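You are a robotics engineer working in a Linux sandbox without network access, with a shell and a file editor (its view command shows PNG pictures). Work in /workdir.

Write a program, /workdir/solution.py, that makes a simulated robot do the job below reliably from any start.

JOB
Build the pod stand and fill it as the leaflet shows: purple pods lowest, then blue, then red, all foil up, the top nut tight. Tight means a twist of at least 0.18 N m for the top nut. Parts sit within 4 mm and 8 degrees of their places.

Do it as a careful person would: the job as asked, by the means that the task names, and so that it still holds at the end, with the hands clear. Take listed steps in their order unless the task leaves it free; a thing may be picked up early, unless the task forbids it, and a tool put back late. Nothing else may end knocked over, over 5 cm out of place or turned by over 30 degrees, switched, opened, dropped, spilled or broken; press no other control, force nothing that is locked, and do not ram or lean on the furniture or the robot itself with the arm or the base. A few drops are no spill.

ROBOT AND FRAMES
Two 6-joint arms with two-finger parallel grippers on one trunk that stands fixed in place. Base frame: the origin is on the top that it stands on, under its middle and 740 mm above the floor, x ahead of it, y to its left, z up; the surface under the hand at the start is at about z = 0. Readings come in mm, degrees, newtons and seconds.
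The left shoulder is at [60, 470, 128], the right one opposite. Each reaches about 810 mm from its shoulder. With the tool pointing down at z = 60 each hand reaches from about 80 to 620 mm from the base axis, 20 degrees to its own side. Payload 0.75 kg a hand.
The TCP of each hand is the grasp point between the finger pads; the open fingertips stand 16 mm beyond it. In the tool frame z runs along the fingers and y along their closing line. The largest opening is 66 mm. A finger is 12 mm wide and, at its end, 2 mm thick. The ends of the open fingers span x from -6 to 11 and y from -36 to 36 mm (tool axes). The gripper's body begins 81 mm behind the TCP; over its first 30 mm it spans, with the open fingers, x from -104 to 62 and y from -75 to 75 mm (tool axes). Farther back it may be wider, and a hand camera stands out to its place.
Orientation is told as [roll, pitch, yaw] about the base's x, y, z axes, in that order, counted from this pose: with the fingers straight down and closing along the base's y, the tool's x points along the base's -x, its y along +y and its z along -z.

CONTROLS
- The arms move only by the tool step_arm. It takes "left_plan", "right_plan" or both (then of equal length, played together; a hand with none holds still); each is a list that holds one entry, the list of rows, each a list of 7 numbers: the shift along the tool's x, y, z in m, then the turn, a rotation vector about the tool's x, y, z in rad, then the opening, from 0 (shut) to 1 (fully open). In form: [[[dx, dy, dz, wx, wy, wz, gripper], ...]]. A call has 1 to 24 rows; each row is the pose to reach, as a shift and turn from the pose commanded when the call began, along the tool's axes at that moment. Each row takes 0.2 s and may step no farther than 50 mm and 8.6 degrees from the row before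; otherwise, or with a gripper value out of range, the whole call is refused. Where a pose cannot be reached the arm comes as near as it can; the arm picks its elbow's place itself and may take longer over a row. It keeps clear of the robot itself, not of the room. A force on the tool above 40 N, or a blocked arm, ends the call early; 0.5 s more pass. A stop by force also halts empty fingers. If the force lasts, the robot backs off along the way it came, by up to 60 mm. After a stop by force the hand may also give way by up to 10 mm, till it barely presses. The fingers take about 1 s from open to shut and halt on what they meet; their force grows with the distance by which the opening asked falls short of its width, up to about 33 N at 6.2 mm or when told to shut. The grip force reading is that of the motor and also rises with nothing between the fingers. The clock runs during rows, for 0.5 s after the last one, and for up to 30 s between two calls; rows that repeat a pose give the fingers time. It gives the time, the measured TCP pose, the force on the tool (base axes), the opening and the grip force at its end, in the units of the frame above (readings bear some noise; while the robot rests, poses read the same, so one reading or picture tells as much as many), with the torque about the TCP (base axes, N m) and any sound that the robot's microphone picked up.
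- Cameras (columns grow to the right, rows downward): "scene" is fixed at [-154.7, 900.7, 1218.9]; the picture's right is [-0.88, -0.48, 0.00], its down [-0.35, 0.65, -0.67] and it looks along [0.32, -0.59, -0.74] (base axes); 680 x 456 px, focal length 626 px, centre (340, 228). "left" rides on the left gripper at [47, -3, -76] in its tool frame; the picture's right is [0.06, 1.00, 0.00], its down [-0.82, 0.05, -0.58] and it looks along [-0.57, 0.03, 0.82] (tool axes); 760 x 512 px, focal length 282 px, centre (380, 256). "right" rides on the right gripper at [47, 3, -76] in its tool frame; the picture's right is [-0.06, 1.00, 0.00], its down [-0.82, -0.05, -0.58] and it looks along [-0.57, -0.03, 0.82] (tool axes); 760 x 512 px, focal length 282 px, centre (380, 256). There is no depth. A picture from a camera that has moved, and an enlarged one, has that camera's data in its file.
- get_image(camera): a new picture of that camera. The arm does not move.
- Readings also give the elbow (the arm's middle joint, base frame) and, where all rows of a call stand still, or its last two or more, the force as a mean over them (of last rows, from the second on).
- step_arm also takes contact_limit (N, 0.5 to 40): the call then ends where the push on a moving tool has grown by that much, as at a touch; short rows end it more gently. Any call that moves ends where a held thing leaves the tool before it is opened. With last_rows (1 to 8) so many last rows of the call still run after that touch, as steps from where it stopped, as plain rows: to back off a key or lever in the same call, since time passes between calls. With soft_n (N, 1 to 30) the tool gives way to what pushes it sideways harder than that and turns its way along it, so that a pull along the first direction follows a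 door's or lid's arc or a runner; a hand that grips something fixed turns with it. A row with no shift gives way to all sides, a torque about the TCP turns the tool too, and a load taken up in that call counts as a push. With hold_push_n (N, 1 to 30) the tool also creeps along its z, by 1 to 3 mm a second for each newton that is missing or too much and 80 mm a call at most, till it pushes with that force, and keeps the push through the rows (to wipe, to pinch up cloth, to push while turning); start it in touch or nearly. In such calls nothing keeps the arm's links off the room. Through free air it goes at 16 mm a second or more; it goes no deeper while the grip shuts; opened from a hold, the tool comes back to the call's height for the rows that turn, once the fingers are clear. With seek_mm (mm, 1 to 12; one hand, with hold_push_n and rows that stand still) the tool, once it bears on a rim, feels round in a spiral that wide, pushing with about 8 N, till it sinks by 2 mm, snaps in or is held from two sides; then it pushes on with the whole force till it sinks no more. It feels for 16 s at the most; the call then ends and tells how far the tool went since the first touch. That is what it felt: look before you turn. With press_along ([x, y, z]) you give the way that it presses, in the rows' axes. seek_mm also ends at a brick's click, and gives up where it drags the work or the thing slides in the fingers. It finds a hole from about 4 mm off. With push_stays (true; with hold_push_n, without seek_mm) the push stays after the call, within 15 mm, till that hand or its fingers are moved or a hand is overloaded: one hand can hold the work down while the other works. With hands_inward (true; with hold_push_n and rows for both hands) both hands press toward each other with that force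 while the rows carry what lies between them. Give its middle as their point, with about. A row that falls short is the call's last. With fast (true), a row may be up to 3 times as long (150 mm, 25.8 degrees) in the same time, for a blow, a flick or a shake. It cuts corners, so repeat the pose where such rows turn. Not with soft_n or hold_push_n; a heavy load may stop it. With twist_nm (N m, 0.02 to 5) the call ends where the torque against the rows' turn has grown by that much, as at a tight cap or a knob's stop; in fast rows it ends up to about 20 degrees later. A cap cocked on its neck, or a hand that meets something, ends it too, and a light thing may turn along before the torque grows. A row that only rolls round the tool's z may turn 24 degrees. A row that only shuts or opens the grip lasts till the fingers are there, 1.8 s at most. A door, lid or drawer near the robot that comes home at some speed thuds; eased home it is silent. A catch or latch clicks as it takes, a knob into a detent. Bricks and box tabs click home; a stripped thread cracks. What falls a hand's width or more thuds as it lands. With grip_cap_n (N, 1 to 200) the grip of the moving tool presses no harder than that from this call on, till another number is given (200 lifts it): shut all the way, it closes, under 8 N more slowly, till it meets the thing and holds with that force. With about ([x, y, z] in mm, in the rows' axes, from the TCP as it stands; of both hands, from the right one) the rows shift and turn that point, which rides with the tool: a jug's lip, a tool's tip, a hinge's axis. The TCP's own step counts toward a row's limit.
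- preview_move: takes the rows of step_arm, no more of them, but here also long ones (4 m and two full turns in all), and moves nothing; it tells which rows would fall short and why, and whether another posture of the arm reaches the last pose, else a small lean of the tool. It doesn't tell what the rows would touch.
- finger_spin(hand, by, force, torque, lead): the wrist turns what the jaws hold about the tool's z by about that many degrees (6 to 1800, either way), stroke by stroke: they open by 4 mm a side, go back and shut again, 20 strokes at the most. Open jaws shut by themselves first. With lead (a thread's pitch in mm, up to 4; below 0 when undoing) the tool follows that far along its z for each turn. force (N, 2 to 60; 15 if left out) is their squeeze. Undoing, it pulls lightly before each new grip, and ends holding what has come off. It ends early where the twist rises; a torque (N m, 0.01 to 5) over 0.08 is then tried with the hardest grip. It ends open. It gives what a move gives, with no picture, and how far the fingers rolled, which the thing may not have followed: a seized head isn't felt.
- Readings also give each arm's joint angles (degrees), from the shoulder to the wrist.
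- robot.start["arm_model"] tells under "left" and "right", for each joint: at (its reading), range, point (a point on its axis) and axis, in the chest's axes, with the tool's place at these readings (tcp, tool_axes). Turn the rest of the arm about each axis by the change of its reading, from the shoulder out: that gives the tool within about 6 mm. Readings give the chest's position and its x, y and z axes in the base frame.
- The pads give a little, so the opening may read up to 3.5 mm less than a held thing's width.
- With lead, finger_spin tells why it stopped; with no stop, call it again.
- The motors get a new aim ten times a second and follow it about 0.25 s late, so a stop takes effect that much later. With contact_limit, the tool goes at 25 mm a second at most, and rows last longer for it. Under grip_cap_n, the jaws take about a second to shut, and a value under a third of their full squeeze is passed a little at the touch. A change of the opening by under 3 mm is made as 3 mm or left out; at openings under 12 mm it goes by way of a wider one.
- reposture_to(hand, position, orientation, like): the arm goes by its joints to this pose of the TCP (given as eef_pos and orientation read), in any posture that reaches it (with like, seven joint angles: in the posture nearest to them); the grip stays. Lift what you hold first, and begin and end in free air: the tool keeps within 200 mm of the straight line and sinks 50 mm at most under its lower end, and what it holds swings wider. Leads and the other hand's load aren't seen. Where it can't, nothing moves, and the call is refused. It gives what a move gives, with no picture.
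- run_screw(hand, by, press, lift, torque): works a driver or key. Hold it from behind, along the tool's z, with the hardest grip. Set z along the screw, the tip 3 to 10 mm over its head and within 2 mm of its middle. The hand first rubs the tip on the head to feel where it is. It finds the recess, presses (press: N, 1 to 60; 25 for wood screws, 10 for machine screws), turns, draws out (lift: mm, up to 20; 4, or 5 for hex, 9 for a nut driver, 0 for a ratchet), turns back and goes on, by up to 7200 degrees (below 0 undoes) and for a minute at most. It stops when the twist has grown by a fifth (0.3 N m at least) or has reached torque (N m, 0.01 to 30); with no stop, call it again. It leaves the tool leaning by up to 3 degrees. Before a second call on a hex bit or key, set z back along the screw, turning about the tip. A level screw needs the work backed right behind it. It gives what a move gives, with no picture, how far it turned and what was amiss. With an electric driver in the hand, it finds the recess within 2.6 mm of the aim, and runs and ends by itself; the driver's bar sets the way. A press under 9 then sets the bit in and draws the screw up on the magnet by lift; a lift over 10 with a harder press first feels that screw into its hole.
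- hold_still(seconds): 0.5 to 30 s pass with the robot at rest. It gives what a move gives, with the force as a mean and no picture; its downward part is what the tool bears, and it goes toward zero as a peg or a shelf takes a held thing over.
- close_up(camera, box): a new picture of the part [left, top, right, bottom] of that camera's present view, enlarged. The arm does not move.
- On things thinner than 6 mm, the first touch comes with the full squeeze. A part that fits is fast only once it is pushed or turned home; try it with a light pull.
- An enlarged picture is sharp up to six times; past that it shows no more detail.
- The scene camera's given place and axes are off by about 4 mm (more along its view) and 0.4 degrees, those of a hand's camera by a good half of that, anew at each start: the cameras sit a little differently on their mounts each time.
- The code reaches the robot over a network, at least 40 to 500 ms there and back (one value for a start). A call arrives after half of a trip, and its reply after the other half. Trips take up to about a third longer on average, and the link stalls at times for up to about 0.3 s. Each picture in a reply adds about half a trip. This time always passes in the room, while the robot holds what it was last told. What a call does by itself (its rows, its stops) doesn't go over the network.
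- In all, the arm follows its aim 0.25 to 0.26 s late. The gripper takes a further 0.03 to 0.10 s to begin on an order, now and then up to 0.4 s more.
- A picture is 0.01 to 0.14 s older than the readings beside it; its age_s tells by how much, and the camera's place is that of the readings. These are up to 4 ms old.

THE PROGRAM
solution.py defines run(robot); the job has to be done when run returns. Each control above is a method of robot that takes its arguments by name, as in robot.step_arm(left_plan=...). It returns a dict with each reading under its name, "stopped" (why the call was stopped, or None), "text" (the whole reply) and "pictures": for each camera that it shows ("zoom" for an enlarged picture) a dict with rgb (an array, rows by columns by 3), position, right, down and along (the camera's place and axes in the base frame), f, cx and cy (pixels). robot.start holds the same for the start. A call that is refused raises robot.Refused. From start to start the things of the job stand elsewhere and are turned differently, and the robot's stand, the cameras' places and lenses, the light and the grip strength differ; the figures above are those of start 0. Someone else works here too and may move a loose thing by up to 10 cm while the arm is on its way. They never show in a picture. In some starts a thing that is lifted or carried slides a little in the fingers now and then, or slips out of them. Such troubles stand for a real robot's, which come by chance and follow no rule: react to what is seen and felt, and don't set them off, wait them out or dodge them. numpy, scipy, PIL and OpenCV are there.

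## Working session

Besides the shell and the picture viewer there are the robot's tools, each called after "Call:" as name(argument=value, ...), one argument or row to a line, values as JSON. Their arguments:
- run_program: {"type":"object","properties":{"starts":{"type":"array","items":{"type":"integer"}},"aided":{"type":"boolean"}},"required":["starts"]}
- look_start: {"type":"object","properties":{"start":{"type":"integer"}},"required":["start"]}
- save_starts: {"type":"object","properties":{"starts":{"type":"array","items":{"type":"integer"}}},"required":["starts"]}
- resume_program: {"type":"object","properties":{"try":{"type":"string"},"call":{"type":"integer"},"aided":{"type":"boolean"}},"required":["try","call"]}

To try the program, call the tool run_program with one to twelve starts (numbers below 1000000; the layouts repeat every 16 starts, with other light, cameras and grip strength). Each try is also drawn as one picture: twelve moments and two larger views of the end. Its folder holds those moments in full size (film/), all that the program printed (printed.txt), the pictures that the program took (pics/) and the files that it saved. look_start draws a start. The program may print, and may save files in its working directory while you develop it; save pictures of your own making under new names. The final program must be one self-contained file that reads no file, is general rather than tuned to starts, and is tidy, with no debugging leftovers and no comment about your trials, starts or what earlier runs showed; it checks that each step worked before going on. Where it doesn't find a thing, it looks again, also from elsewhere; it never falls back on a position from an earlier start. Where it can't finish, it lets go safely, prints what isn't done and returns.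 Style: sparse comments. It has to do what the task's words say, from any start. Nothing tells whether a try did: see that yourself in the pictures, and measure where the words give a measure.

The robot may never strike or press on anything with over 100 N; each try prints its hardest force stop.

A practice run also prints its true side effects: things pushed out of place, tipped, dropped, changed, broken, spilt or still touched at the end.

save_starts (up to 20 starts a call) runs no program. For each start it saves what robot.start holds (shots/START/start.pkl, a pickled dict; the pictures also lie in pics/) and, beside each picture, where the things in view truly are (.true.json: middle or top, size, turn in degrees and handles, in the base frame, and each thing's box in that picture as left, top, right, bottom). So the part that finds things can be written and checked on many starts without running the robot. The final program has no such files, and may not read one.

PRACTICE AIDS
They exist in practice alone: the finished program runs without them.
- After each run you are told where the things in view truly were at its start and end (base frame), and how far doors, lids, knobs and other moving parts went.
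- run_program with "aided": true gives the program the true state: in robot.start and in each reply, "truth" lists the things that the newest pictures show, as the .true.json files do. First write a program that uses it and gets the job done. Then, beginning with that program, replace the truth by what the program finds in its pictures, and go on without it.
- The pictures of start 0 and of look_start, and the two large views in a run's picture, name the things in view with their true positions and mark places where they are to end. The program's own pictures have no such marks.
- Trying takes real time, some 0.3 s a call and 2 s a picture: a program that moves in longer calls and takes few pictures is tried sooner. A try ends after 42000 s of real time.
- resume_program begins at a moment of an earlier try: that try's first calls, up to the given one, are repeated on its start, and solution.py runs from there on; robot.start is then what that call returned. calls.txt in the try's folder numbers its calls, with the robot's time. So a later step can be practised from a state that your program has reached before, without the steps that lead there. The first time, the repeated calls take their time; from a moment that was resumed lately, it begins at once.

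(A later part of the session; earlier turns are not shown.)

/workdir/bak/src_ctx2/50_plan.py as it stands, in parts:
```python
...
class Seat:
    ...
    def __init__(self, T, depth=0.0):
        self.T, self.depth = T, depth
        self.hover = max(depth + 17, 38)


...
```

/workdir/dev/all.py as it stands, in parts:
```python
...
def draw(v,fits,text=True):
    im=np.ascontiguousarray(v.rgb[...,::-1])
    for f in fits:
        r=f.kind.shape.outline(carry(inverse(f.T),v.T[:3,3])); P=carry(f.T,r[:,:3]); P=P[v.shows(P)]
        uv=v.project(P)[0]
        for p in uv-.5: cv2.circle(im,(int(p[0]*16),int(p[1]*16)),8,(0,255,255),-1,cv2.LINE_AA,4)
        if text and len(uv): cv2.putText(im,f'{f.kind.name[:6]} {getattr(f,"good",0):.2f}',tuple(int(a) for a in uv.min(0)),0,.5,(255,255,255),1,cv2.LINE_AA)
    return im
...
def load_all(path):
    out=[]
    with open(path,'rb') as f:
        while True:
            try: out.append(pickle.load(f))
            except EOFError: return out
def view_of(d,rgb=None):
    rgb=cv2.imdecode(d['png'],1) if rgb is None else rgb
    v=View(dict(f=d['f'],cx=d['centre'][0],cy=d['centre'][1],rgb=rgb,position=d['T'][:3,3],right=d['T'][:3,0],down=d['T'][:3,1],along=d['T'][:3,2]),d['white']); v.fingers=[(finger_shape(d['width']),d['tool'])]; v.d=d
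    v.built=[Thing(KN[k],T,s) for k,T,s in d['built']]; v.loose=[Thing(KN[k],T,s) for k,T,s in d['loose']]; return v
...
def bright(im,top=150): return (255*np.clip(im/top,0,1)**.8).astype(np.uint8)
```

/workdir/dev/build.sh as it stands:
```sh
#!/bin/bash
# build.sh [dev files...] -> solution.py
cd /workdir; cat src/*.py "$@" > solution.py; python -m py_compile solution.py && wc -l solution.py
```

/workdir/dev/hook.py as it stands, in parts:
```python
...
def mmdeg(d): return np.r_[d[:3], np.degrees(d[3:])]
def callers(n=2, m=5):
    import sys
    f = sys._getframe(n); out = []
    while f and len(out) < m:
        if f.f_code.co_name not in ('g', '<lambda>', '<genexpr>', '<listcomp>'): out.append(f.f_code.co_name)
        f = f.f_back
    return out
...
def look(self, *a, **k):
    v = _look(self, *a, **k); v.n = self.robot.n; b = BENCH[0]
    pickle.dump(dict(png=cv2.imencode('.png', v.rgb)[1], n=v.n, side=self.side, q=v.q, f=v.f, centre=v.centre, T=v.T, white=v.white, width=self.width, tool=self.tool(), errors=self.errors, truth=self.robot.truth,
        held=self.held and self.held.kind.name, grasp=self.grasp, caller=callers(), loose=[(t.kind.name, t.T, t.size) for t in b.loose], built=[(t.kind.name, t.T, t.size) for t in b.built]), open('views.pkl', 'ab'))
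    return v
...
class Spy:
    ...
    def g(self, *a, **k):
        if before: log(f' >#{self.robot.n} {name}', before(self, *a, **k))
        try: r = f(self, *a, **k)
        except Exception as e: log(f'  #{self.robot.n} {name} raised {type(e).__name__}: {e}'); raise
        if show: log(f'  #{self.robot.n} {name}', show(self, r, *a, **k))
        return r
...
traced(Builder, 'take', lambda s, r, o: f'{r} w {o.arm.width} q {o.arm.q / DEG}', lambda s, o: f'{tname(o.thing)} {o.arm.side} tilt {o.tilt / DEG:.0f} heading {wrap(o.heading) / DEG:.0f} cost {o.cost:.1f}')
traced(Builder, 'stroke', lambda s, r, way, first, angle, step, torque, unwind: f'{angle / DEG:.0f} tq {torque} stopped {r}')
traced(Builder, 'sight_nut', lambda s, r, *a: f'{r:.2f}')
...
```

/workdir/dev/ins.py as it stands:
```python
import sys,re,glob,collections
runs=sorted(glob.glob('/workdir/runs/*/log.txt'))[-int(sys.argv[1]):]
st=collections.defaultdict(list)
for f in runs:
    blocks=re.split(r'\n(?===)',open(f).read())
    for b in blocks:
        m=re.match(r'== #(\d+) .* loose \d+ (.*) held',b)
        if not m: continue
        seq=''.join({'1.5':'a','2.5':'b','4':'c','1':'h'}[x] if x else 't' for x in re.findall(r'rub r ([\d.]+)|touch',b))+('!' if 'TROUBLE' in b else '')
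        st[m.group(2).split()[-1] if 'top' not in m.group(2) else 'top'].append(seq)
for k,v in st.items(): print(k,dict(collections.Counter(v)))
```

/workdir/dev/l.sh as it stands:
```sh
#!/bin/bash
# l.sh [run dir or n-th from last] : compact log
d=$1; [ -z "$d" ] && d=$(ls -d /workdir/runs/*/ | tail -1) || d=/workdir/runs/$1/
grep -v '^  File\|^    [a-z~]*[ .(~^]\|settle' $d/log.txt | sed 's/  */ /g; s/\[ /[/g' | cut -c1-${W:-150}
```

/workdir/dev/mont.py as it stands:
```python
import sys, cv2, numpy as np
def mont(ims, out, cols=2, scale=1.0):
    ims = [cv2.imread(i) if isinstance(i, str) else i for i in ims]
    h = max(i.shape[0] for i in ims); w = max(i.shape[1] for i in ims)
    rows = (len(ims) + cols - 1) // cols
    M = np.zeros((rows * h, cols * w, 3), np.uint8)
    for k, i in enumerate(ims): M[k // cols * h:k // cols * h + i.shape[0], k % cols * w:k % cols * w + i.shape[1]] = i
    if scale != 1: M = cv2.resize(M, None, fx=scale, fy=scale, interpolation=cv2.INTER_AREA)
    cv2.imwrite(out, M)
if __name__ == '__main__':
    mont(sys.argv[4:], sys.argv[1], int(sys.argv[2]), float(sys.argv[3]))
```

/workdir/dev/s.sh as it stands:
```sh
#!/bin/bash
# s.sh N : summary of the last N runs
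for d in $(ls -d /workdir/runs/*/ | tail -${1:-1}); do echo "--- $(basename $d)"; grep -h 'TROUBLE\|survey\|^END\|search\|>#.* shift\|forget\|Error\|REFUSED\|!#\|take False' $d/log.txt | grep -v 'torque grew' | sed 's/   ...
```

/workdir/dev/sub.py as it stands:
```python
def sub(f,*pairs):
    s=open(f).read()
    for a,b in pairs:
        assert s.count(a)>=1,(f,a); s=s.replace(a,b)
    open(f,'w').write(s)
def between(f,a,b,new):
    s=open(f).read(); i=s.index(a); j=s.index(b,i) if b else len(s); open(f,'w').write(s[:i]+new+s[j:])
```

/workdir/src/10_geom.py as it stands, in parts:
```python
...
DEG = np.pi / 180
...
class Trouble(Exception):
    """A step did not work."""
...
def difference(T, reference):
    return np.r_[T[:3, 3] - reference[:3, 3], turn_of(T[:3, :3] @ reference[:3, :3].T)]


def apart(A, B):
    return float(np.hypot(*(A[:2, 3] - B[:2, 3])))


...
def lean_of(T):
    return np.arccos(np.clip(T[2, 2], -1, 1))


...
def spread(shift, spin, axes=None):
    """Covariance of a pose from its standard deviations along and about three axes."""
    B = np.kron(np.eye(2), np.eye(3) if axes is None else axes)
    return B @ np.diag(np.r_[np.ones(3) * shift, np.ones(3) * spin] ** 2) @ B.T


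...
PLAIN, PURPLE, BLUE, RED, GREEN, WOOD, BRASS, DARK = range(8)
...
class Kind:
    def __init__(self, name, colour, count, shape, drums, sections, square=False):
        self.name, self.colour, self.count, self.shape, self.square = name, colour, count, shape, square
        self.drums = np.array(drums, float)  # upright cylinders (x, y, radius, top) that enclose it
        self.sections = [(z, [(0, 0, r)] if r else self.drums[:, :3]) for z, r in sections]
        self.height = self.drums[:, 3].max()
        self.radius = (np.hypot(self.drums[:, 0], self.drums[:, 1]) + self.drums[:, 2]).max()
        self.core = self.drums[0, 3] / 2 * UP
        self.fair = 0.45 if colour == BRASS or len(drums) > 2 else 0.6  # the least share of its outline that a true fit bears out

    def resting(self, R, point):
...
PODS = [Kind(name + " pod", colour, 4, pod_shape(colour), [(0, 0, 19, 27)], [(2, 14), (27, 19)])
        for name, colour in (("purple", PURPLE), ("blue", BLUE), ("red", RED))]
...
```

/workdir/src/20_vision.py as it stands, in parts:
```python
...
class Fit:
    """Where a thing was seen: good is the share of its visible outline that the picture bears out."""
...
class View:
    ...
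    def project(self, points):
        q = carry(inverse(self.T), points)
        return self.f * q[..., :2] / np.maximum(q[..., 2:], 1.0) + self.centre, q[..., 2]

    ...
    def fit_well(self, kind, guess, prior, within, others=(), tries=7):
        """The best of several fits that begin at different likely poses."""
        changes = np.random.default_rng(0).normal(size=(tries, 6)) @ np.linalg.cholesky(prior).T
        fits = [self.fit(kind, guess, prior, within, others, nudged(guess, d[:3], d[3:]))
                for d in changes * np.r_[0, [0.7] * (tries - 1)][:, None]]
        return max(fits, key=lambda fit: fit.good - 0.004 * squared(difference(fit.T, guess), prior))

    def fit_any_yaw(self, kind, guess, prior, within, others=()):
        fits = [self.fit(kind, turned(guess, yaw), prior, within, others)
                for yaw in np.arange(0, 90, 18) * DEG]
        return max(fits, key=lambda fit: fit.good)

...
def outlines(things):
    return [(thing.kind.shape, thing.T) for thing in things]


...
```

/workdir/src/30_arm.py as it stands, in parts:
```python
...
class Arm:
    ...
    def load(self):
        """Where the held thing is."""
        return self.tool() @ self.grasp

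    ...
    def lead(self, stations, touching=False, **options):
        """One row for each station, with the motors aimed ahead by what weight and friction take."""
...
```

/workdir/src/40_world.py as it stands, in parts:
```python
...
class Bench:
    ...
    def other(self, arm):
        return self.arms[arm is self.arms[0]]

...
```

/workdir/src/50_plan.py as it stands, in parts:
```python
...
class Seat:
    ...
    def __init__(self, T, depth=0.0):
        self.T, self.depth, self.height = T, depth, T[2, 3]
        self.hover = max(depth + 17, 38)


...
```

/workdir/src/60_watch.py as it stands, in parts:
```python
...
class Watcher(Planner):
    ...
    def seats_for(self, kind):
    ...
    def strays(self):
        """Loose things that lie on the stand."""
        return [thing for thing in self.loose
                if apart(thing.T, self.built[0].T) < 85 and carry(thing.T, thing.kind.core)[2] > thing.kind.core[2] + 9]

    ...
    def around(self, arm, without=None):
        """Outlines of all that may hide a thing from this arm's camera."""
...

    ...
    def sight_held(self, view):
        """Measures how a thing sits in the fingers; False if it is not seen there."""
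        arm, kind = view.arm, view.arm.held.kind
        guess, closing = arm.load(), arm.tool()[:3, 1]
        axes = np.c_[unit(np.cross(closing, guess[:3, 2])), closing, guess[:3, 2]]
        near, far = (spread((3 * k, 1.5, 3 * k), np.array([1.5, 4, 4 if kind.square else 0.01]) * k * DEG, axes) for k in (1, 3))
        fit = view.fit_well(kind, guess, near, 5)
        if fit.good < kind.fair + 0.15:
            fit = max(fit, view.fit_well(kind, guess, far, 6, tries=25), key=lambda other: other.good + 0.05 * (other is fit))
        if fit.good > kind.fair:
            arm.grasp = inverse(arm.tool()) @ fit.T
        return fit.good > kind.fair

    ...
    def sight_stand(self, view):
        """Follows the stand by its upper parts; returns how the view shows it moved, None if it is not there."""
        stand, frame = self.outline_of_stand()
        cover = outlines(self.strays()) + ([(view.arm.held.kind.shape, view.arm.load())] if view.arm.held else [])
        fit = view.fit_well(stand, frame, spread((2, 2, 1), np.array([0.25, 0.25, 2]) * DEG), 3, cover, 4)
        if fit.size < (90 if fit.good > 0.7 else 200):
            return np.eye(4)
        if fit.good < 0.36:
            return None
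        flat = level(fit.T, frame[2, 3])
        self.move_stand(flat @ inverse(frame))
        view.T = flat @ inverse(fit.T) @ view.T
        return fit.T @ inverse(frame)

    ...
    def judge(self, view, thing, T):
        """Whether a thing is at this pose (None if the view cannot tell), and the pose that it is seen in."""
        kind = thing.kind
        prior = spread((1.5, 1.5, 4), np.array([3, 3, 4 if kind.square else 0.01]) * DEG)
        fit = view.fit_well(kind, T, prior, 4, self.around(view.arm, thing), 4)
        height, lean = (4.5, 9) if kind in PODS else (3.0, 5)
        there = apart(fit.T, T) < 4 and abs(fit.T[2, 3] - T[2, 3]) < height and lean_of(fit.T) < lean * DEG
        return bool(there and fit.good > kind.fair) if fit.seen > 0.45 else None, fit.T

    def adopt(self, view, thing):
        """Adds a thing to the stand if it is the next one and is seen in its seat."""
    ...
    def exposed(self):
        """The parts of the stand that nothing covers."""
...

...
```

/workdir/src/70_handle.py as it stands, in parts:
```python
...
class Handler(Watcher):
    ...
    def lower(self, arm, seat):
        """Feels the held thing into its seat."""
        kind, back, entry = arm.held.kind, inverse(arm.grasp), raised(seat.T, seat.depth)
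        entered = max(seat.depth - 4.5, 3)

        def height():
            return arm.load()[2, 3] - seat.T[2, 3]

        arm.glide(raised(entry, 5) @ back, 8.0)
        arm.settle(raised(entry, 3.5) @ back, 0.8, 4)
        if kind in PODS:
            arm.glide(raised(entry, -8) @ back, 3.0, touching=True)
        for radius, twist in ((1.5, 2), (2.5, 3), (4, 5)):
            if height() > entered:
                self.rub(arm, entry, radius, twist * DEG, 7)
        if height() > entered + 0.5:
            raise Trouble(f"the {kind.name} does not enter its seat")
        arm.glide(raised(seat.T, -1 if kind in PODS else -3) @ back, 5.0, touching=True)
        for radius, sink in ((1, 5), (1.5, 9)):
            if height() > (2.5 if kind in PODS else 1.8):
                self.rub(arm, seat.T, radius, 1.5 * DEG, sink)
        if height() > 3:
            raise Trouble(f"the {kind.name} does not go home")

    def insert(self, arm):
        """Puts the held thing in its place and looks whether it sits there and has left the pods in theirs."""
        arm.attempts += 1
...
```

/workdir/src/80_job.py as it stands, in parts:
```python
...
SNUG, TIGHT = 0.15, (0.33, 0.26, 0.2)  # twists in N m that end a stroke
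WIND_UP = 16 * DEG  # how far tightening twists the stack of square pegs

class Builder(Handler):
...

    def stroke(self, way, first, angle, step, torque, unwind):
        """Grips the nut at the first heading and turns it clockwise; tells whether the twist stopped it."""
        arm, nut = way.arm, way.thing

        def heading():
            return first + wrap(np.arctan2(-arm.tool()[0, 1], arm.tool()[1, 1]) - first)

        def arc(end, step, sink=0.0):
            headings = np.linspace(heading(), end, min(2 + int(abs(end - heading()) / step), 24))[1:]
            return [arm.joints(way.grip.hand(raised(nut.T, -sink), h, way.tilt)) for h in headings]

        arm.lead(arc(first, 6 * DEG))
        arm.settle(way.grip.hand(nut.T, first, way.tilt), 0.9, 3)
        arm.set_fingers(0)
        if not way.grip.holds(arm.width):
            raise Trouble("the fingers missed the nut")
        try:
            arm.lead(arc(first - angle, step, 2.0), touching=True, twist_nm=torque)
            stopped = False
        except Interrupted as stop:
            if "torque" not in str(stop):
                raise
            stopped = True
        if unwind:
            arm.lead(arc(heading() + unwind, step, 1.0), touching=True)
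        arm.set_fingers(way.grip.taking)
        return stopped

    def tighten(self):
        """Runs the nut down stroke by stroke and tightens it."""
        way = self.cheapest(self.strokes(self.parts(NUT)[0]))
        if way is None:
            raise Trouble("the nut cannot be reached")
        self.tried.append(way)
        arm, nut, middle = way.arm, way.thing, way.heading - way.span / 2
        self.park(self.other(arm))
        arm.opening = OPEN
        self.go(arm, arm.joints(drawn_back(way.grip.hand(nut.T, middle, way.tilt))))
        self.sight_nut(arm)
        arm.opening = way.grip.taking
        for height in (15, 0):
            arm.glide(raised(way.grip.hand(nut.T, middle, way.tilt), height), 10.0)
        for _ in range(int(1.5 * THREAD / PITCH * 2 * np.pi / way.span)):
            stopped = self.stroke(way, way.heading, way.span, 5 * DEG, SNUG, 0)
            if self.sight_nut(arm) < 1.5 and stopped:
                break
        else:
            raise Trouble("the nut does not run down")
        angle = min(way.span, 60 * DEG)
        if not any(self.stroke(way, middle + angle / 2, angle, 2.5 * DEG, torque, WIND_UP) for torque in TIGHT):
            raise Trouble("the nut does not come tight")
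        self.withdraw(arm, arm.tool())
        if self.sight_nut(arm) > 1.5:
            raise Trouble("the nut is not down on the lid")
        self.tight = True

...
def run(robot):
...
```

```bash
cd /workdir && cp -r src bak/src_ctx4 && python - <<'E'
import sys; sys.path.insert(0,'dev')
from sub import *
sub('src/20_vision.py',('''    def fit_any_yaw(self''','''    def fit_near_or_far(self, kind, guess, near, far, within, others=()):
        """A fit under the narrow prior or, if that is not convincing, a clearly better one under the wide prior."""
        fit = self.fit_well(kind, guess, near, within, others)
        if fit.good < kind.convincing:
            wide = self.fit_well(kind, guess, far, within + 1, others, 25)
            if wide.good > fit.good + 0.05 and wide.seen > 0.7 * fit.seen:
                return wide
        return fit

    def fit_any_yaw(self'''))
sub('src/10_geom.py',('''        self.fair = 0.45 if colour == BRASS or len(drums) > 2 else 0.6  # the least share of its outline that a true fit bears out
''','''        # the shares of its outline that a true fit bears out at least, and that a false fit does not reach
        self.fair, self.convincing = (0.45, 0.6) if colour == BRASS or len(drums) > 2 else (0.6, 0.88)
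'''))
sub('src/60_watch.py',('''        fit = view.fit_well(kind, guess, near, 5)
        if fit.good < kind.fair + 0.15:
            fit = max(fit, view.fit_well(kind, guess, far, 6, tries=25), key=lambda other: other.good + 0.05 * (other is fit))
''','''        fit = view.fit_near_or_far(kind, guess, near, far, 5, outlines(self.built))
'''),
('''        prior = spread((1.5, 1.5, 4), np.array([3, 3, 4 if kind.square else 0.01]) * DEG)
        fit = view.fit_well(kind, T, prior, 4, self.around(view.arm, thing), 4)
''','''        near, far = (spread((1.5 * k, 1.5 * k, 2 + 2 * k), np.array([3, 3, 4 if kind.square else 0.01]) * k * DEG) for k in (1, 3))
        fit = view.fit_near_or_far(kind, T, near, far, 4, self.around(view.arm, thing))
'''),('fit.good < 0.36','fit.good < 0.33'))
sub('src/50_plan.py',('self.T, self.depth, self.height = T, depth, T[2, 3]','self.T, self.depth = T, depth'))
sub('src/70_handle.py',('''        if height() > 3:
            raise Trouble(f"the {kind.name} does not go home")
''','''        if height() > 3:
            raise Trouble(f"the {kind.name} does not go home")
        if kind in PODS and self.sight_held(arm.look()) and (height() > 5 or lean_of(arm.load()) > 11 * DEG):
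            raise Trouble(f"the {kind.name} has caught on the rim of its cup")
'''))
sub('src/80_job.py',('''WIND_UP = 16 * DEG  # how far tightening twists the stack of square pegs''','''UNWIND = (21 * DEG, -7 * DEG)  # turns that centre the square pegs in their play once the nut is tight'''),
('def stroke(self, way, first, angle, step, torque, unwind):','def stroke(self, way, first, angle, step, torque, afterwards=()):'),
('''        if unwind:
            arm.lead(arc(heading() + unwind, step, 1.0), touching=True)
''','''        for angle in afterwards if stopped else ():
            arm.lead(arc(heading() + angle, step, 1.0), touching=True)
'''),('5 * DEG, SNUG, 0)','5 * DEG, SNUG)'),('torque, WIND_UP)','torque, UNWIND)'))
sub('dev/hook.py',('lambda s, r, way, first, angle, step, torque, unwind:','lambda s, r, way, first, angle, step, torque, *a:'),("'<genexpr>', '<listcomp>')","'<genexpr>', '<listcomp>', 'fit_near_or_far')"))
E
grep -n "stopped" src/80_job.py
cat > dev/j.py <<'E'
exec(open('/workdir/dev/all.py').read())
from multiprocessing import Pool
def one(run):
    out=[]
    V=load_all(run+'/views.pkl')
    for d in V:
        if d['held'] or d['caller'][0]!='insert': continue
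        v=view_of(d); b=Builder.__new__(Builder); b.built,b.loose=v.built,v.loose
        class A: held=None
        v.arm=A; thing=b.loose[-1]
        if b.sight_stand(v) is None: out.append((run[-10:],d['n'],'nostand')); continue
        t=time.time(); ok=b.adopt(v,thing)
        others=[b.judge(v,p,p.T)[0] for p in b.exposed() if p.kind in PODS and p is not thing]
        if not ok or False in others: out.append((run[-10:],d['n'],thing.kind.name,ok,others))
    return out
if __name__=='__main__':
    for o in Pool(6).map(one,sorted(glob.glob('/workdir/runs/03[01]_*'))): print(o)
    V=load_all('/workdir/runs/031_start7/views.pkl')
    for d in V:
        if d['n'] in (373,376,379,381):
            v=view_of(d); b=Builder.__new__(Builder); b.built,b.loose=v.built,v.loose
            class A: held=None
            v.arm=A; thing=b.strays()[0]; seat=min(b.seats_for(thing.kind),key=lambda s:apart(s.T,thing.T)); r=b.judge(v,thing,seat.T); print(d['n'],r[0],mmdeg(difference(r[1],seat.T)))
E
nproc; time python dev/j.py
```

```text
26:        """Grips the nut at the first heading and turns it clockwise; tells whether the twist stopped it."""
43:            stopped = False
47:            stopped = True
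48:        for angle in afterwards if stopped else ():
51:        return stopped
68:            stopped = self.stroke(way, way.heading, way.span, 5 * DEG, SNUG)
69:            if self.sight_nut(arm) < 1.5 and stopped:
2
[]
[]
[('030_start3', 176, 'purple pod', True, [False, True, True])]
[]
[]
[]
[]
[('031_start7', 373, 'red pod', False, [])]
[]
[('031_start9', 238, 'blue pod', True, [False])]
373 False [  1.49   0.16   8.48  14.02 -12.35   0.02]
376 False [  2.09   7.18   9.31  21.29 -16.35   0.03]
379 False [  0.81  -1.09   9.36  14.92 -13.83   0.01]
381 False [  0.68   1.71   8.61  19.68 -13.2    0.01]
real	1m15.534s
user	2m22.085s
sys	0m1.018s
```

```bash
cd /workdir && cat > /tmp/j2.py <<'E'
exec(open('/workdir/dev/all.py').read())
ims=[]
for run,n in (('030_start3',176),('031_start9',238)):
    d=[d for d in load_all(f'/workdir/runs/{run}/views.pkl') if d['n']==n][0]
    v=view_of(d); b=Builder.__new__(Builder); b.built,b.loose=v.built,v.loose
    class A: held=None
    v.arm=A; thing=b.loose[-1]; b.sight_stand(v); b.adopt(v,thing)
    for p in b.exposed():
        if p.kind in PODS and p is not thing:
            r=b.judge(v,p,p.T); 
            if r[0] is False:
                near=spread((1.5,1.5,4),np.array([3,3,.01])*DEG)
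                f=v.fit_well(p.kind,p.T,near,4,b.around(A,p)); g=v.fit(p.kind,r[1],near,1,b.around(A,p))
                print(mmdeg(difference(r[1],p.T)),f.good,f.seen,mmdeg(difference(f.T,p.T)),g.good,g.seen)
                im=draw(v,[Fit(p.kind,r[1],v.T)],False); uv=v.project(p.T[:3,3])[0]
                ims.append(cv2.resize(bright(cv2.getRectSubPix(im,(160,160),tuple(map(float,uv))),200),(480,480),interpolation=cv2.INTER_CUBIC))
cv2.imwrite('/tmp/a.png',np.hstack(ims))
E
rm -f /tmp/a.png; python /tmp/j2.py
```

```text
[ 5.39  1.9  -1.9  -2.41  1.37 -0.  ] 0.7089292282589117 0.6849727047457537 [ 0.23  0.53  0.76 -0.76  1.82 -0.  ] 0.7712713858846615 0.6969760520412701
[-1.44 -4.98  3.25 -2.89  1.03  0.  ] 0.8610866686264218 0.5751184593426394 [ 0.33  0.06 -0.17 -1.62  0.45 -0.  ] 0.9705418095018342 0.5975549810754048
```

View /tmp/a.png

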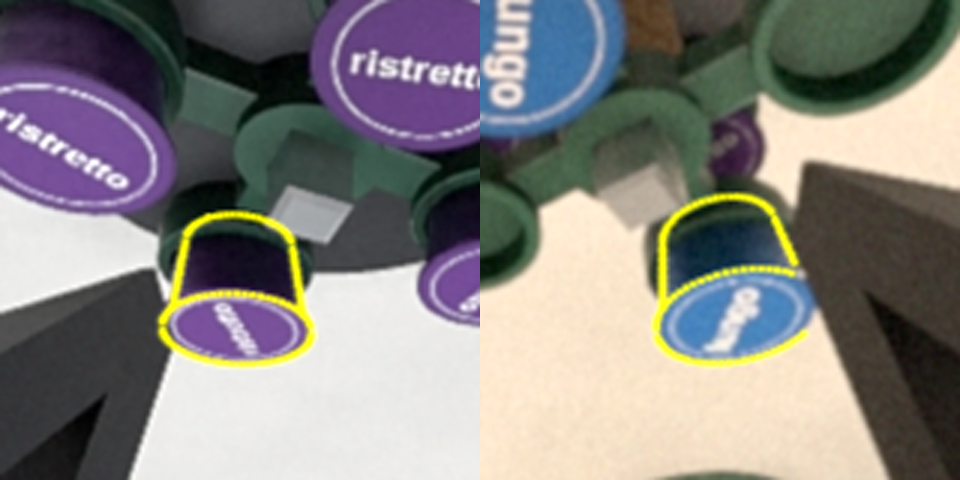

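```bash
cd /workdir && python - <<'E'
import sys; sys.path.insert(0,'dev')
from sub import *
sub('src/60_watch.py',('''        height, lean = (4.5, 9) if kind in PODS else (3.0, 5)
        there = apart(fit.T, T) < 4 and''','''        aside, height, lean = (6.5, 4.5, 9) if kind in PODS else (4.0, 3.0, 5)
        there = apart(fit.T, T) < aside and'''))
E
dev/build.sh dev/hook.py
```

```text
1977 solution.py
```

Call:
run_program(
  starts=[11,12,13,14,15,16],
)

```text
start 11: the program ran to its end; ended at 1414 s after 729 calls; force stops 0; side effects: none; picture: runs/032_start11/film.png
truly, at the start (base frame, mm): pod tier middle [265.0, 204.0, 7.0], turned 52.0 degrees; ristretto coffee pod middle [379.0, -335.0, 14.0], turned 14.0 degrees; ristretto coffee pod middle [408.0, -93.0, 14.0], turned 74.0 degrees; ristretto coffee pod middle [183.0, -263.0, 14.0], turned -143.0 degrees; ristretto coffee pod middle [526.0, -121.0, 14.0], turned 115.0 degrees; post middle [258.0, -91.0, 37.0], turned 71.0 degrees; pod tier middle [272.0, 462.0, 7.0], turned 122.0 degrees; lungo coffee pod middle [311.0, -215.0, 14.0], turned 105.0 degrees; lungo coffee pod middle [94.0, -96.0, 14.0], turned -22.0 degrees; lungo coffee pod middle [512.0, -415.0, 14.0], turned -172.0 degrees; lungo coffee pod middle [507.0, -196.0, 14.0], turned -76.0 degrees; post middle [451.0, -250.0, 37.0], turned 101.0 degrees; pod tier middle [520.0, 205.0, 7.0], turned -88.0 degrees; decaf coffee pod middle [340.0, -102.0, 14.0], turned -56.0 degrees; decaf coffee pod middle [513.0, -308.0, 14.0], turned 93.0 degrees; decaf coffee pod middle [319.0, -474.0, 14.0], turned 39.0 degrees
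truly, at the end (base frame, mm): pod tier middle [345.0, 20.0, 81.0], turned -2.0 degrees; ristretto coffee pod middle [393.0, 22.0, 34.0], turned -1.0 degrees; ristretto coffee pod middle [298.0, 19.0, 34.0], turned 171.0 degrees; ristretto coffee pod middle [344.0, 68.0, 34.0], turned 132.0 degrees; post middle [345.0, 20.0, 67.0], turned 90.0 degrees; pod tier middle [345.0, 20.0, 139.0], turned -2.0 degrees; lungo coffee pod middle [296.0, 21.0, 92.0], turned -85.0 degrees; lungo coffee pod middle [347.0, 68.0, 92.0], turned -142.0 degrees; post middle [345.0, 20.0, 125.0], turned 90.0 degrees; pod tier middle [345.0, 20.0, 23.0], turned -89.0 degrees; decaf coffee pod middle [346.0, 69.0, 149.0], turned -94.0 degrees; decaf coffee pod middle [296.0, 21.0, 149.0], turned 42.0 degrees; threaded post middle [345.0, 21.0, 183.0], turned -92.0 degrees; stand roof middle [345.0, 20.0, 198.0], turned -72.0 degrees; top nut middle [345.0, 21.0, 220.0], turned 86.0 degrees; pod stand leaflet middle [664.0, -270.0, 133.0], turned -90.0 degrees
Trying again: the tier does not go home.
Trying again: stopped in row 6 (left hand): the held thing left the tool; the commanded pose is now the measured one.
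Trying again: the nut does not sit right.
The stand is built and filled, and its nut is tight.

start 12: the program ran to its end; ended at 943 s after 510 calls; force stops 0; side effects: none; picture: runs/032_start12/film.png
truly, at the start (base frame, mm): pod tier middle [234.0, 207.0, 7.0], turned -9.0 degrees; ristretto coffee pod middle [490.0, -13.0, 14.0], turned -31.0 degrees; ristretto coffee pod middle [385.0, -447.0, 14.0], turned -97.0 degrees; ristretto coffee pod middle [509.0, -130.0, 14.0], turned 30.0 degrees; ristretto coffee pod middle [355.0, -252.0, 14.0], turned -174.0 degrees; post middle [489.0, -203.0, 37.0], turned 22.0 degrees; pod tier middle [244.0, 436.0, 7.0], turned -149.0 degrees; lungo coffee pod middle [150.0, -321.0, 14.0], turned -11.0 degrees; lungo coffee pod middle [399.0, -320.0, 14.0], turned 41.0 degrees; lungo coffee pod middle [344.0, -171.0, 14.0], turned -47.0 degrees; lungo coffee pod middle [516.0, -406.0, 14.0], turned 117.0 degrees; post middle [418.0, 180.0, 37.0], turned 8.0 degrees; pod tier middle [543.0, 211.0, 7.0], turned -66.0 degrees; decaf coffee pod middle [525.0, 56.0, 14.0], turned 131.0 degrees; decaf coffee pod middle [267.0, -357.0, 14.0], turned -159.0 degrees; decaf coffee pod middle [162.0, -246.0, 14.0], turned -15.0 degrees
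truly, at the end (base frame, mm): pod tier middle [345.0, 20.0, 81.0], turned 0.0 degrees; ristretto coffee pod middle [392.0, 19.0, 34.0], turned -7.0 degrees; ristretto coffee pod middle [298.0, 21.0, 34.0], turned 62.0 degrees; ristretto coffee pod middle [344.0, -27.0, 34.0], turned 170.0 degrees; pod tier middle [345.0, 20.0, 139.0], turned -178.0 degrees; lungo coffee pod middle [298.0, 20.0, 92.0], turned 119.0 degrees; lungo coffee pod middle [345.0, -27.0, 92.0], turned -2.0 degrees; pod tier middle [345.0, 20.0, 23.0], turned -91.0 degrees; decaf coffee pod middle [298.0, 18.0, 150.0], turned 117.0 degrees; threaded post middle [345.0, 19.0, 183.0], turned 2.0 degrees; stand roof middle [345.0, 19.0, 199.0], turned 24.0 degrees; top nut middle [161.0, -124.0, 13.0], turned 160.0 degrees; pod stand leaflet middle [663.0, -295.0, 133.0], turned -90.0 degrees; stand base middle [345.0, 20.0, 23.0], turned -90.0 degrees; lungo pod carton middle [695.0, 350.0, 50.0], turned -92.0 degrees; ristretto pod carton middle [695.0, 460.0, 50.0], turned -87.0 degrees
Trying again: there is no clear way for the arm.
Trying again: there is no clear way for the arm.
Trying again: there is no clear way for the arm.
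Trying again: there is no clear way for the arm.
Trying again: there is no clear way for the arm.
Trying again: there is no clear way for the arm.
Trying again: there is no clear way for the arm.
Trying again: there is no clear way for the arm.
Trying again: there is no clear way for the arm.
Stopped: there is no clear way for the arm. Not done: place a nut, tighten the nut.

start 13: the program ran to its end; ended at 1318 s after 671 calls; force stops 0; side effects: none; picture: runs/032_start13/film.png
truly, at the start (base frame, mm): pod tier middle [242.0, 228.0, 7.0], turned 148.0 degrees; ristretto coffee pod middle [503.0, -33.0, 14.0], turned 14.0 degrees; ristretto coffee pod middle [201.0, -28.0, 14.0], turned -98.0 degrees; ristretto coffee pod middle [307.0, -337.0, 14.0], turned -162.0 degrees; ristretto coffee pod middle [408.0, -253.0, 14.0], turned 57.0 degrees; post middle [379.0, 356.0, 37.0], turned -173.0 degrees; pod tier middle [245.0, 457.0, 7.0], turned -141.0 degrees; lungo coffee pod middle [190.0, -366.0, 14.0], turned 14.0 degrees; lungo coffee pod middle [402.0, -468.0, 14.0], turned -123.0 degrees; lungo coffee pod middle [304.0, -156.0, 14.0], turned -109.0 degrees; lungo coffee pod middle [402.0, -346.0, 14.0], turned 72.0 degrees; post middle [203.0, 55.0, 37.0], turned -110.0 degrees; pod tier middle [464.0, 204.0, 7.0], turned -8.0 degrees; decaf coffee pod middle [470.0, -467.0, 14.0], turned 69.0 degrees; decaf coffee pod middle [181.0, -261.0, 14.0], turned 115.0 degrees; decaf coffee pod middle [118.0, -99.0, 14.0], turned 4.0 degrees
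truly, at the end (base frame, mm): pod tier middle [345.0, 20.0, 81.0], turned 179.0 degrees; ristretto coffee pod middle [346.0, 68.0, 34.0], turned 28.0 degrees; ristretto coffee pod middle [394.0, 20.0, 34.0], turned -115.0 degrees; ristretto coffee pod middle [345.0, -28.0, 34.0], turned -175.0 degrees; ristretto coffee pod middle [297.0, 21.0, 34.0], turned 119.0 degrees; post middle [345.0, 20.0, 125.0], turned -179.0 degrees; pod tier middle [345.0, 20.0, 139.0], turned -179.0 degrees; lungo coffee pod middle [393.0, 19.0, 92.0], turned -97.0 degrees; lungo coffee pod middle [298.0, 21.0, 92.0], turned -108.0 degrees; lungo coffee pod middle [347.0, 67.0, 92.0], turned -65.0 degrees; lungo coffee pod middle [344.0, -27.0, 92.0], turned 66.0 degrees; post middle [345.0, 20.0, 67.0], turned -89.0 degrees; pod tier middle [345.0, 20.0, 23.0], turned 0.0 degrees; decaf coffee pod middle [298.0, 19.0, 149.0], turned 101.0 degrees; decaf coffee pod middle [393.0, 20.0, 150.0], turned 68.0 degrees; decaf coffee pod middle [345.0, 68.0, 150.0], turned 61.0 degrees
Trying again: the red pod has caught on the rim of its cup.
The stand is built and filled, and its nut is tight.

start 14: the program ran to its end; ended at 1599 s after 713 calls; force stops 0; side effects: none; picture: runs/032_start14/film.png
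truly, at the start (base frame, mm): pod tier middle [126.0, 259.0, 7.0], turned 174.0 degrees; ristretto coffee pod middle [370.0, -121.0, 14.0], turned -121.0 degrees; ristretto coffee pod middle [520.0, -212.0, 14.0], turned 14.0 degrees; ristretto coffee pod middle [328.0, -364.0, 14.0], turned -166.0 degrees; ristretto coffee pod middle [143.0, -347.0, 14.0], turned -177.0 degrees; post middle [614.0, 303.0, 37.0], turned -12.0 degrees; pod tier middle [323.0, 379.0, 7.0], turned 23.0 degrees; lungo coffee pod middle [243.0, -335.0, 14.0], turned 107.0 degrees; lungo coffee pod middle [448.0, -109.0, 14.0], turned 176.0 degrees; lungo coffee pod middle [426.0, -480.0, 14.0], turned -84.0 degrees; lungo coffee pod middle [260.0, -231.0, 14.0], turned 2.0 degrees; post middle [417.0, 162.0, 37.0], turned -95.0 degrees; pod tier middle [545.0, 153.0, 7.0], turned 137.0 degrees; decaf coffee pod middle [219.0, -116.0, 14.0], turned 16.0 degrees; decaf coffee pod middle [454.0, -289.0, 14.0], turned 51.0 degrees; decaf coffee pod middle [233.0, 103.0, 14.0], turned 14.0 degrees
truly, at the end (base frame, mm): pod tier middle [345.0, 20.0, 139.0], turned -92.0 degrees; ristretto coffee pod middle [348.0, 68.0, 34.0], turned 40.0 degrees; ristretto coffee pod middle [298.0, 23.0, 34.0], turned -174.0 degrees; ristretto coffee pod middle [393.0, 18.0, 34.0], turned 16.0 degrees; post middle [345.0, 20.0, 125.0], turned -91.0 degrees; pod tier middle [345.0, 20.0, 81.0], turned 1.0 degrees; lungo coffee pod middle [393.0, 20.0, 92.0], turned 90.0 degrees; lungo coffee pod middle [344.0, 67.0, 92.0], turned 23.0 degrees; lungo coffee pod middle [297.0, 19.0, 92.0], turned -26.0 degrees; post middle [345.0, 20.0, 67.0], turned -90.0 degrees; pod tier middle [345.0, 20.0,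 23.0], turned 87.0 degrees; decaf coffee pod middle [297.0, 23.0, 150.0], turned 23.0 degrees; decaf coffee pod middle [347.0, 68.0, 150.0], turned 40.0 degrees; threaded post middle [345.0, 20.0, 183.0], turned 178.0 degrees; stand roof middle [345.0, 20.0, 198.0], turned -167.0 degrees; top nut middle [345.0, 20.0, 220.0], turned -42.0 degrees
Trying again: the red pod has caught on the rim of its cup.
Trying again: the red pod does not go home.
Trying again: the red pod does not go home.
Trying again: the red pod has caught on the rim of its cup.
The stand is built and filled, and its nut is tight.

start 15: the program ran to its end; ended at 1282 s after 667 calls; force stops 0; side effects: none; picture: runs/032_start15/film.png
truly, at the start (base frame, mm): pod tier middle [302.0, 211.0, 7.0], turned -84.0 degrees; ristretto coffee pod middle [200.0, 30.0, 14.0], turned -14.0 degrees; ristretto coffee pod middle [321.0, -321.0, 14.0], turned 161.0 degrees; ristretto coffee pod middle [425.0, -121.0, 14.0], turned -172.0 degrees; post middle [433.0, 129.0, 37.0], turned -168.0 degrees; pod tier middle [237.0, 414.0, 7.0], turned -111.0 degrees; lungo coffee pod middle [160.0, -59.0, 14.0], turned 73.0 degrees; lungo coffee pod middle [496.0, 28.0, 14.0], turned 20.0 degrees; lungo coffee pod middle [505.0, -75.0, 14.0], turned -34.0 degrees; lungo coffee pod middle [126.0, -228.0, 14.0], turned 150.0 degrees; post middle [558.0, 75.0, 37.0], turned 118.0 degrees; pod tier middle [534.0, 250.0, 7.0], turned 103.0 degrees; decaf coffee pod middle [567.0, 9.0, 14.0], turned 152.0 degrees; decaf coffee pod middle [378.0, -395.0, 14.0], turned 114.0 degrees; decaf coffee pod middle [65.0, -326.0, 14.0], turned 77.0 degrees; decaf coffee pod middle [306.0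, -183.0, 14.0], turned -38.0 degrees
truly, at the end (base frame, mm): pod tier middle [345.0, 20.0, 81.0], turned -93.0 degrees; ristretto coffee pod middle [298.0, 21.0, 34.0], turned -36.0 degrees; ristretto coffee pod middle [346.0, 69.0, 34.0], turned -158.0 degrees; post middle [345.0, 20.0, 125.0], turned 179.0 degrees; pod tier middle [345.0, 20.0, 139.0], turned -1.0 degrees; lungo coffee pod middle [298.0, 22.0, 92.0], turned 84.0 degrees; lungo coffee pod middle [347.0, 67.0, 91.0], turned -21.0 degrees; post middle [345.0, 20.0, 67.0], turned 88.0 degrees; pod tier middle [345.0, 20.0, 23.0], turned 89.0 degrees; decaf coffee pod middle [346.0, 69.0, 149.0], turned -88.0 degrees; decaf coffee pod middle [298.0, 21.0, 150.0], turned -71.0 degrees; threaded post middle [345.0, 20.0, 183.0], turned 87.0 degrees; stand roof middle [346.0, 20.0, 198.0], turned 92.0 degrees; top nut middle [345.0, 20.0, 220.0], turned 90.0 degrees; pod stand leaflet middle [668.0, -270.0, 133.0], turned -90.0 degrees; lungo pod carton middle [695.0, 350.0, 50.0], turned -92.0 degrees
Trying again: a pose is out of reach.
The stand is built and filled, and its nut is tight.

start 16: the program ran to its end; ended at 1592 s after 730 calls; force stops 0; side effects: none; picture: runs/032_start16/film.png
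truly, at the start (base frame, mm): pod tier middle [366.0, 185.0, 7.0], turned -3.0 degrees; ristretto coffee pod middle [265.0, -115.0, 14.0], turned 4.0 degrees; ristretto coffee pod middle [193.0, -80.0, 14.0], turned 123.0 degrees; ristretto coffee pod middle [479.0, -211.0, 14.0], turned -130.0 degrees; ristretto coffee pod middle [168.0, -348.0, 14.0], turned 158.0 degrees; post middle [387.0, -189.0, 37.0], turned 75.0 degrees; pod tier middle [303.0, 347.0, 7.0], turned -97.0 degrees; lungo coffee pod middle [331.0, -92.0, 14.0], turned 9.0 degrees; lungo coffee pod middle [418.0, -348.0, 14.0], turned -103.0 degrees; lungo coffee pod middle [206.0, -247.0, 14.0], turned 91.0 degrees; lungo coffee pod middle [229.0, -451.0, 14.0], turned -118.0 degrees; post middle [501.0, 61.0, 37.0], turned 17.0 degrees; pod tier middle [562.0, 245.0, 7.0], turned -73.0 degrees; decaf coffee pod middle [234.0, 191.0, 14.0], turned 44.0 degrees; decaf coffee pod middle [494.0, -293.0, 14.0], turned 30.0 degrees; decaf coffee pod middle [486.0, -404.0, 14.0], turned 140.0 degrees
truly, at the end (base frame, mm): pod tier middle [345.0, 20.0, 81.0], turned -1.0 degrees; ristretto coffee pod middle [298.0, 19.0, 34.0], turned 19.0 degrees; ristretto coffee pod middle [346.0, 68.0, 34.0], turned -100.0 degrees; ristretto coffee pod middle [394.0, 19.0, 34.0], turned 20.0 degrees; post middle [345.0, 20.0, 125.0], turned 91.0 degrees; pod tier middle [346.0, 20.0, 139.0], turned -178.0 degrees; lungo coffee pod middle [393.0, 19.0, 92.0], turned -25.0 degrees; lungo coffee pod middle [346.0, 68.0, 92.0], turned 47.0 degrees; lungo coffee pod middle [298.0, 21.0, 92.0], turned 166.0 degrees; post middle [345.0, 20.0, 67.0], turned 0.0 degrees; pod tier middle [345.0, 20.0, 23.0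], turned -90.0 degrees; decaf coffee pod middle [298.0, 19.0, 150.0], turned 159.0 degrees; decaf coffee pod middle [345.0, 67.0, 150.0], turned 15.0 degrees; threaded post middle [345.0, 20.0, 183.0], turned 178.0 degrees; stand roof middle [345.0, 20.0, 198.0], turned -114.0 degrees; top nut middle [345.0, 20.0, 220.0], turned 176.0 degrees
Trying again: the blue pod has caught on the rim of its cup.
Trying again: stopped in row 7 (right hand): the held thing left the tool; the commanded pose is now the measured one.
Trying again: stopped in row 6 (left hand): the held thing left the tool; the commanded pose is now the measured one.
The stand is built and filled, and its nut is tight.
```

```bash
cd /workdir && W=200 dev/s.sh 6; python dev/ins.py 6
```

```text
--- 032_start11
 #48 survey 21 things; missing [] surplus []
 >#51 forget tier [522.4 207.9 0. ] lean 0['take', 'fetch', 'advance']
 #51 take False w 66.1 q [-26.4 23.6 86.8 -9.4 52.3 23.1]
 >#51 search tier
TROUBLE #362 the tier does not go home
 !#493 step_arm stopped in row 6 (left hand): the held thing left the tool; the commanded pose is now the measured one ['stopped in row 6 (left hand): the held thing left the tool; the commanded pose 
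TROUBLE #493 stopped in row 6 (left hand): the held thing left the tool; the commanded pose is now the measured one
TROUBLE #571 the nut does not sit right
END #729 t 1413.8 cpu 166
--- 032_start12
 #48 survey 21 things; missing [] surplus []
TROUBLE #490 there is no clear way for the arm
END #510 t 942.5 cpu 124
--- 032_start13
 #48 survey 21 things; missing [] surplus []
TROUBLE #399 the red pod has caught on the rim of its cup
END #671 t 1317.6 cpu 136
--- 032_start14
 #48 survey 21 things; missing [] surplus []
TROUBLE #371 the red pod has caught on the rim of its cup
TROUBLE #389 the red pod does not go home
TROUBLE #407 the red pod does not go home
TROUBLE #438 the red pod has caught on the rim of its cup
END #713 t 1598.8 cpu 160
--- 032_start15
 #48 survey 21 things; missing [] surplus []
 !#421 step_arm None ["right hand out of reach, approached as far as the arm can: row 5 (row 5: the arm would meet the robot's body; short by 4.0 mm and 0.0 degrees)"] ['play', 'lead', 'follow', 'glid
TROUBLE #421 a pose is out of reach
END #667 t 1281.6 cpu 141
--- 032_start16
 #48 survey 21 things; missing [] surplus []
 >#78 forget purple pod [258.7 -113. 0. ] lean 0['take', 'fetch', 'advance']
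 #78 take False w 66.0 q [-70.4 34. 67.8 -2. 50.4 2. ]
 >#78 search purple pod
TROUBLE #250 the blue pod has caught on the rim of its cup
 !#504 step_arm stopped in row 7 (right hand): the held thing left the tool; the commanded pose is now the measured one ['heard: thud', 'stopped in row 7 (right hand): the held thing left the tool; th
TROUBLE #504 stopped in row 7 (right hand): the held thing left the tool; the commanded pose is now the measured one
 >#506 forget nut [434.1 -197.4 140.9] lean 15['free', 'recover', 'build']
 >#509 search nut
 >#523 shift nut [208.8 24.2 24.8] lean 179
 >#548 shift nut [532.3 355. 16.8] lean 94
 #551 take False w 66.0 q [2.6 45.9 52.9 -30.3 98.7 -60.4]
 >#551 shift nut [529.1 345.4 8.4] lean 70
 !#557 step_arm stopped in row 6 (left hand): the held thing left the tool; the commanded pose is now the measured one ['stopped in row 6 (left hand): the held thing left the tool; the commanded pose 
TROUBLE #557 stopped in row 6 (left hand): the held thing left the tool; the commanded pose is now the measured one
 >#559 forget nut [530.8 349.2 58.9] lean 69['free', 'recover', 'build']
 >#563 search nut
 >#565 shift nut [530.8 343.6 10.1] lean 71
END #730 t 1592.0 cpu 174
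tier {'at': 14, 'atha!': 1, 'atha': 3, 'abt': 1}
pod {'tt': 68, 'tabt': 1, 'tat': 3, 'tt!': 3, 'tth!': 1, 'tabctha!': 2, 't': 1}
post {'at': 7, 'abt': 4, 'ath': 1}
top {'at': 6}
lid {'at': 6}
nut {'at!': 1, 't!': 1, 'at': 4, '!': 1}
```

```bash
cd /workdir && W=190 dev/l.sh 032_start12 | tail -75 | head -45
```

```text
 fit#434 sight top post good 0.90 seen 1.00 size 435 d [-0. -0. 0.5 0. 0.1 -0. ]
 #437 set_fingers w 26.9 gf 33.3 F [0.6 -0.5 2. ] M [-5. -5. 4.]
 #438 take True w 26.9 q [35. 14.7 101.6 23.4 45.6 -54.7]
== #438 t 810.1 cpu 115 built 18 loose 2 top post held
 fit#441 sight_held top post good 0.79 seen 0.89 size 620 d [0.5 -0.4 0.9 0.5 -0.4 -0.1]
 fit#441 sight_held top post good 0.82 seen 0.89 size 620 d [0.5 -0.4 0.9 0.5 -0.4 -0.1]
 fit#442 show_socket top post good 0.99 seen 0.58 size 897 d [-1. 1.1 -0.6 -0.6 1. -3.5]
 fit#442 show_socket socket good 1.00 seen 1.00 size 525 d [0. -0.5 0.2 0.1 -0.1 -0.5]
 fit#445 sight_held top post good 0.89 seen 0.96 size 670 d [-0.1 -0.2 0. -0. 0.1 -0. ]
 fit#445 sight_stand stand good 0.62 seen 0.70 size 1806 d [0.4 0.6 1.1 -0.4 -0.3 -0.5]
 #447 rub r 1.5 [0.4 -0.1 -6.8 0. -0.2 0. ] w 26.9 gf 33.3 F [-2.6 -3.4 -1.7] M [-10. 13. -1.]
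 #448 touch [0.1 1.4 3.3 0.6 -0.1 -0.1] w 26.9 gf 32.7 F [2.7 3.9 5.8] M [-19. 10. -8.]
 #449 set_fingers w 36.8 gf 0.1 F [0.8 4. 1.9] M [-10. 4. -3.]
 #452 set_fingers w 65.8 gf 0.1 F [2. 2.2 -1.7] M [-13. 0. 6.]
 fit#453 sight_stand stand good 0.59 seen 0.63 size 1299 d [-0.2 0.6 0.5 -0.3 -0.2 0.2]
 fit#453 judge top post good 0.89 seen 1.00 size 429 d [-0.3 -0.2 0.6 0.5 0.2 -0. ]
 fit#453 judge red pod good 0.97 seen 0.71 size 260 d [0.2 -0.7 0.5 -0.7 0.1 -0. ]
 fit#453 judge red pod good 1.00 seen 0.42 size 158 d [0.1 -0.7 0.8 -1.3 -1. 0. ]
 fit#453 judge red pod good 0.95 seen 0.70 size 217 d [0.7 -0. -0.5 -0.5 1. 0. ]
 fit#453 judge red pod good 0.86 seen 0.42 size 99 d [-0.5 -0.3 0.3 -1.4 0. -0. ]
 fit#453 judge red pod good 0.88 seen 0.41 size 98 d [-0.5 -0.7 0.6 -1.5 0. -0. ]
== #453 t 842.1 cpu 118 built 19 loose 2 
 fit#456 sight_stand stand good 0.67 seen 0.96 size 1522 d [0.1 1.4 0.5 -0.1 -0. 0.3]
 >#456 take lid [529. 401.9 0. ] lean 0 left tilt 19 heading -0 cost 0.4
 fit#458 sight lid good 0.92 seen 0.85 size 810 d [-0. -0. 0.7 -0. -0.3 0. ]
 #465 set_fingers w 30.8 gf 33.0 F [-3. 0.8 3.5] M [-11. -4. 2.]
 #466 take True w 30.6 q [-8.9 16.1 100.7 1.2 46.1 -9.8]
== #466 t 868.1 cpu 120 built 19 loose 1 lid held
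 fit#470 sight_held lid good 0.90 seen 0.61 size 871 d [0.1 -0.3 0.5 -0.8 -0.3 0. ]
 fit#470 sight_stand stand good 0.00 seen 0.00 size 0 d [0. 0. 0. 0. 0. 0.]
 #476 rub r 1.5 [-0.9 -0.5 -8.7 0.2 0. -0.3] w 30.6 gf 33.3 F [5.9 -9.2 3.3] M [6. 7. -3.]
 #477 touch [-0.2 -1.3 4. -0.5 -0.1 -0.2] w 30.6 gf 32.8 F [5.7 -8.3 4.8] M [16. 3. -4.]
 #478 set_fingers w 40.7 gf 0.0 F [4.1 -5.5 0.7] M [-2. -7. -3.]
 #481 set_fingers w 65.8 gf 0.1 F [-1.5 1.3 -3.5] M [-6. -7. 6.]
 fit#482 sight_stand stand good 0.91 seen 0.03 size 48 d [-0.1 0.2 0.2 -0. -0. 0. ]
 fit#482 judge lid good 0.85 seen 0.82 size 772 d [-0.3 0. 1. -0.2 -0.1 0. ]
 fit#482 judge lid good 0.85 seen 0.82 size 772 d [-0.3 0. 1. -0.2 -0.1 0. ]
== #482 t 895.0 cpu 122 built 20 loose 1 
 >#482 take nut [251.1 -98.4 0. ] lean 0 left tilt 26 heading -31 cost 0.4
 fit#485 sight nut good 1.00 seen 1.00 size 224 d [-0. 0. 0.2 -0. -0. -0. ]
 #489 set_fingers w 26.7 gf 33.0 F [-0.3 -0.3 3.6] M [9. -2. 1.]
 #490 take True w 26.7 q [-76.3 39.3 62.1 17.6 62.5 -50.7]
== #490 t 910.0 cpu 123 built 20 loose 0 nut held
TROUBLE #490 there is no clear way for the arm
 #491 set_fingers w 26.7 gf 32.8 F [0.3 -0.1 -4.9] M [-7. -5. 8.]
```

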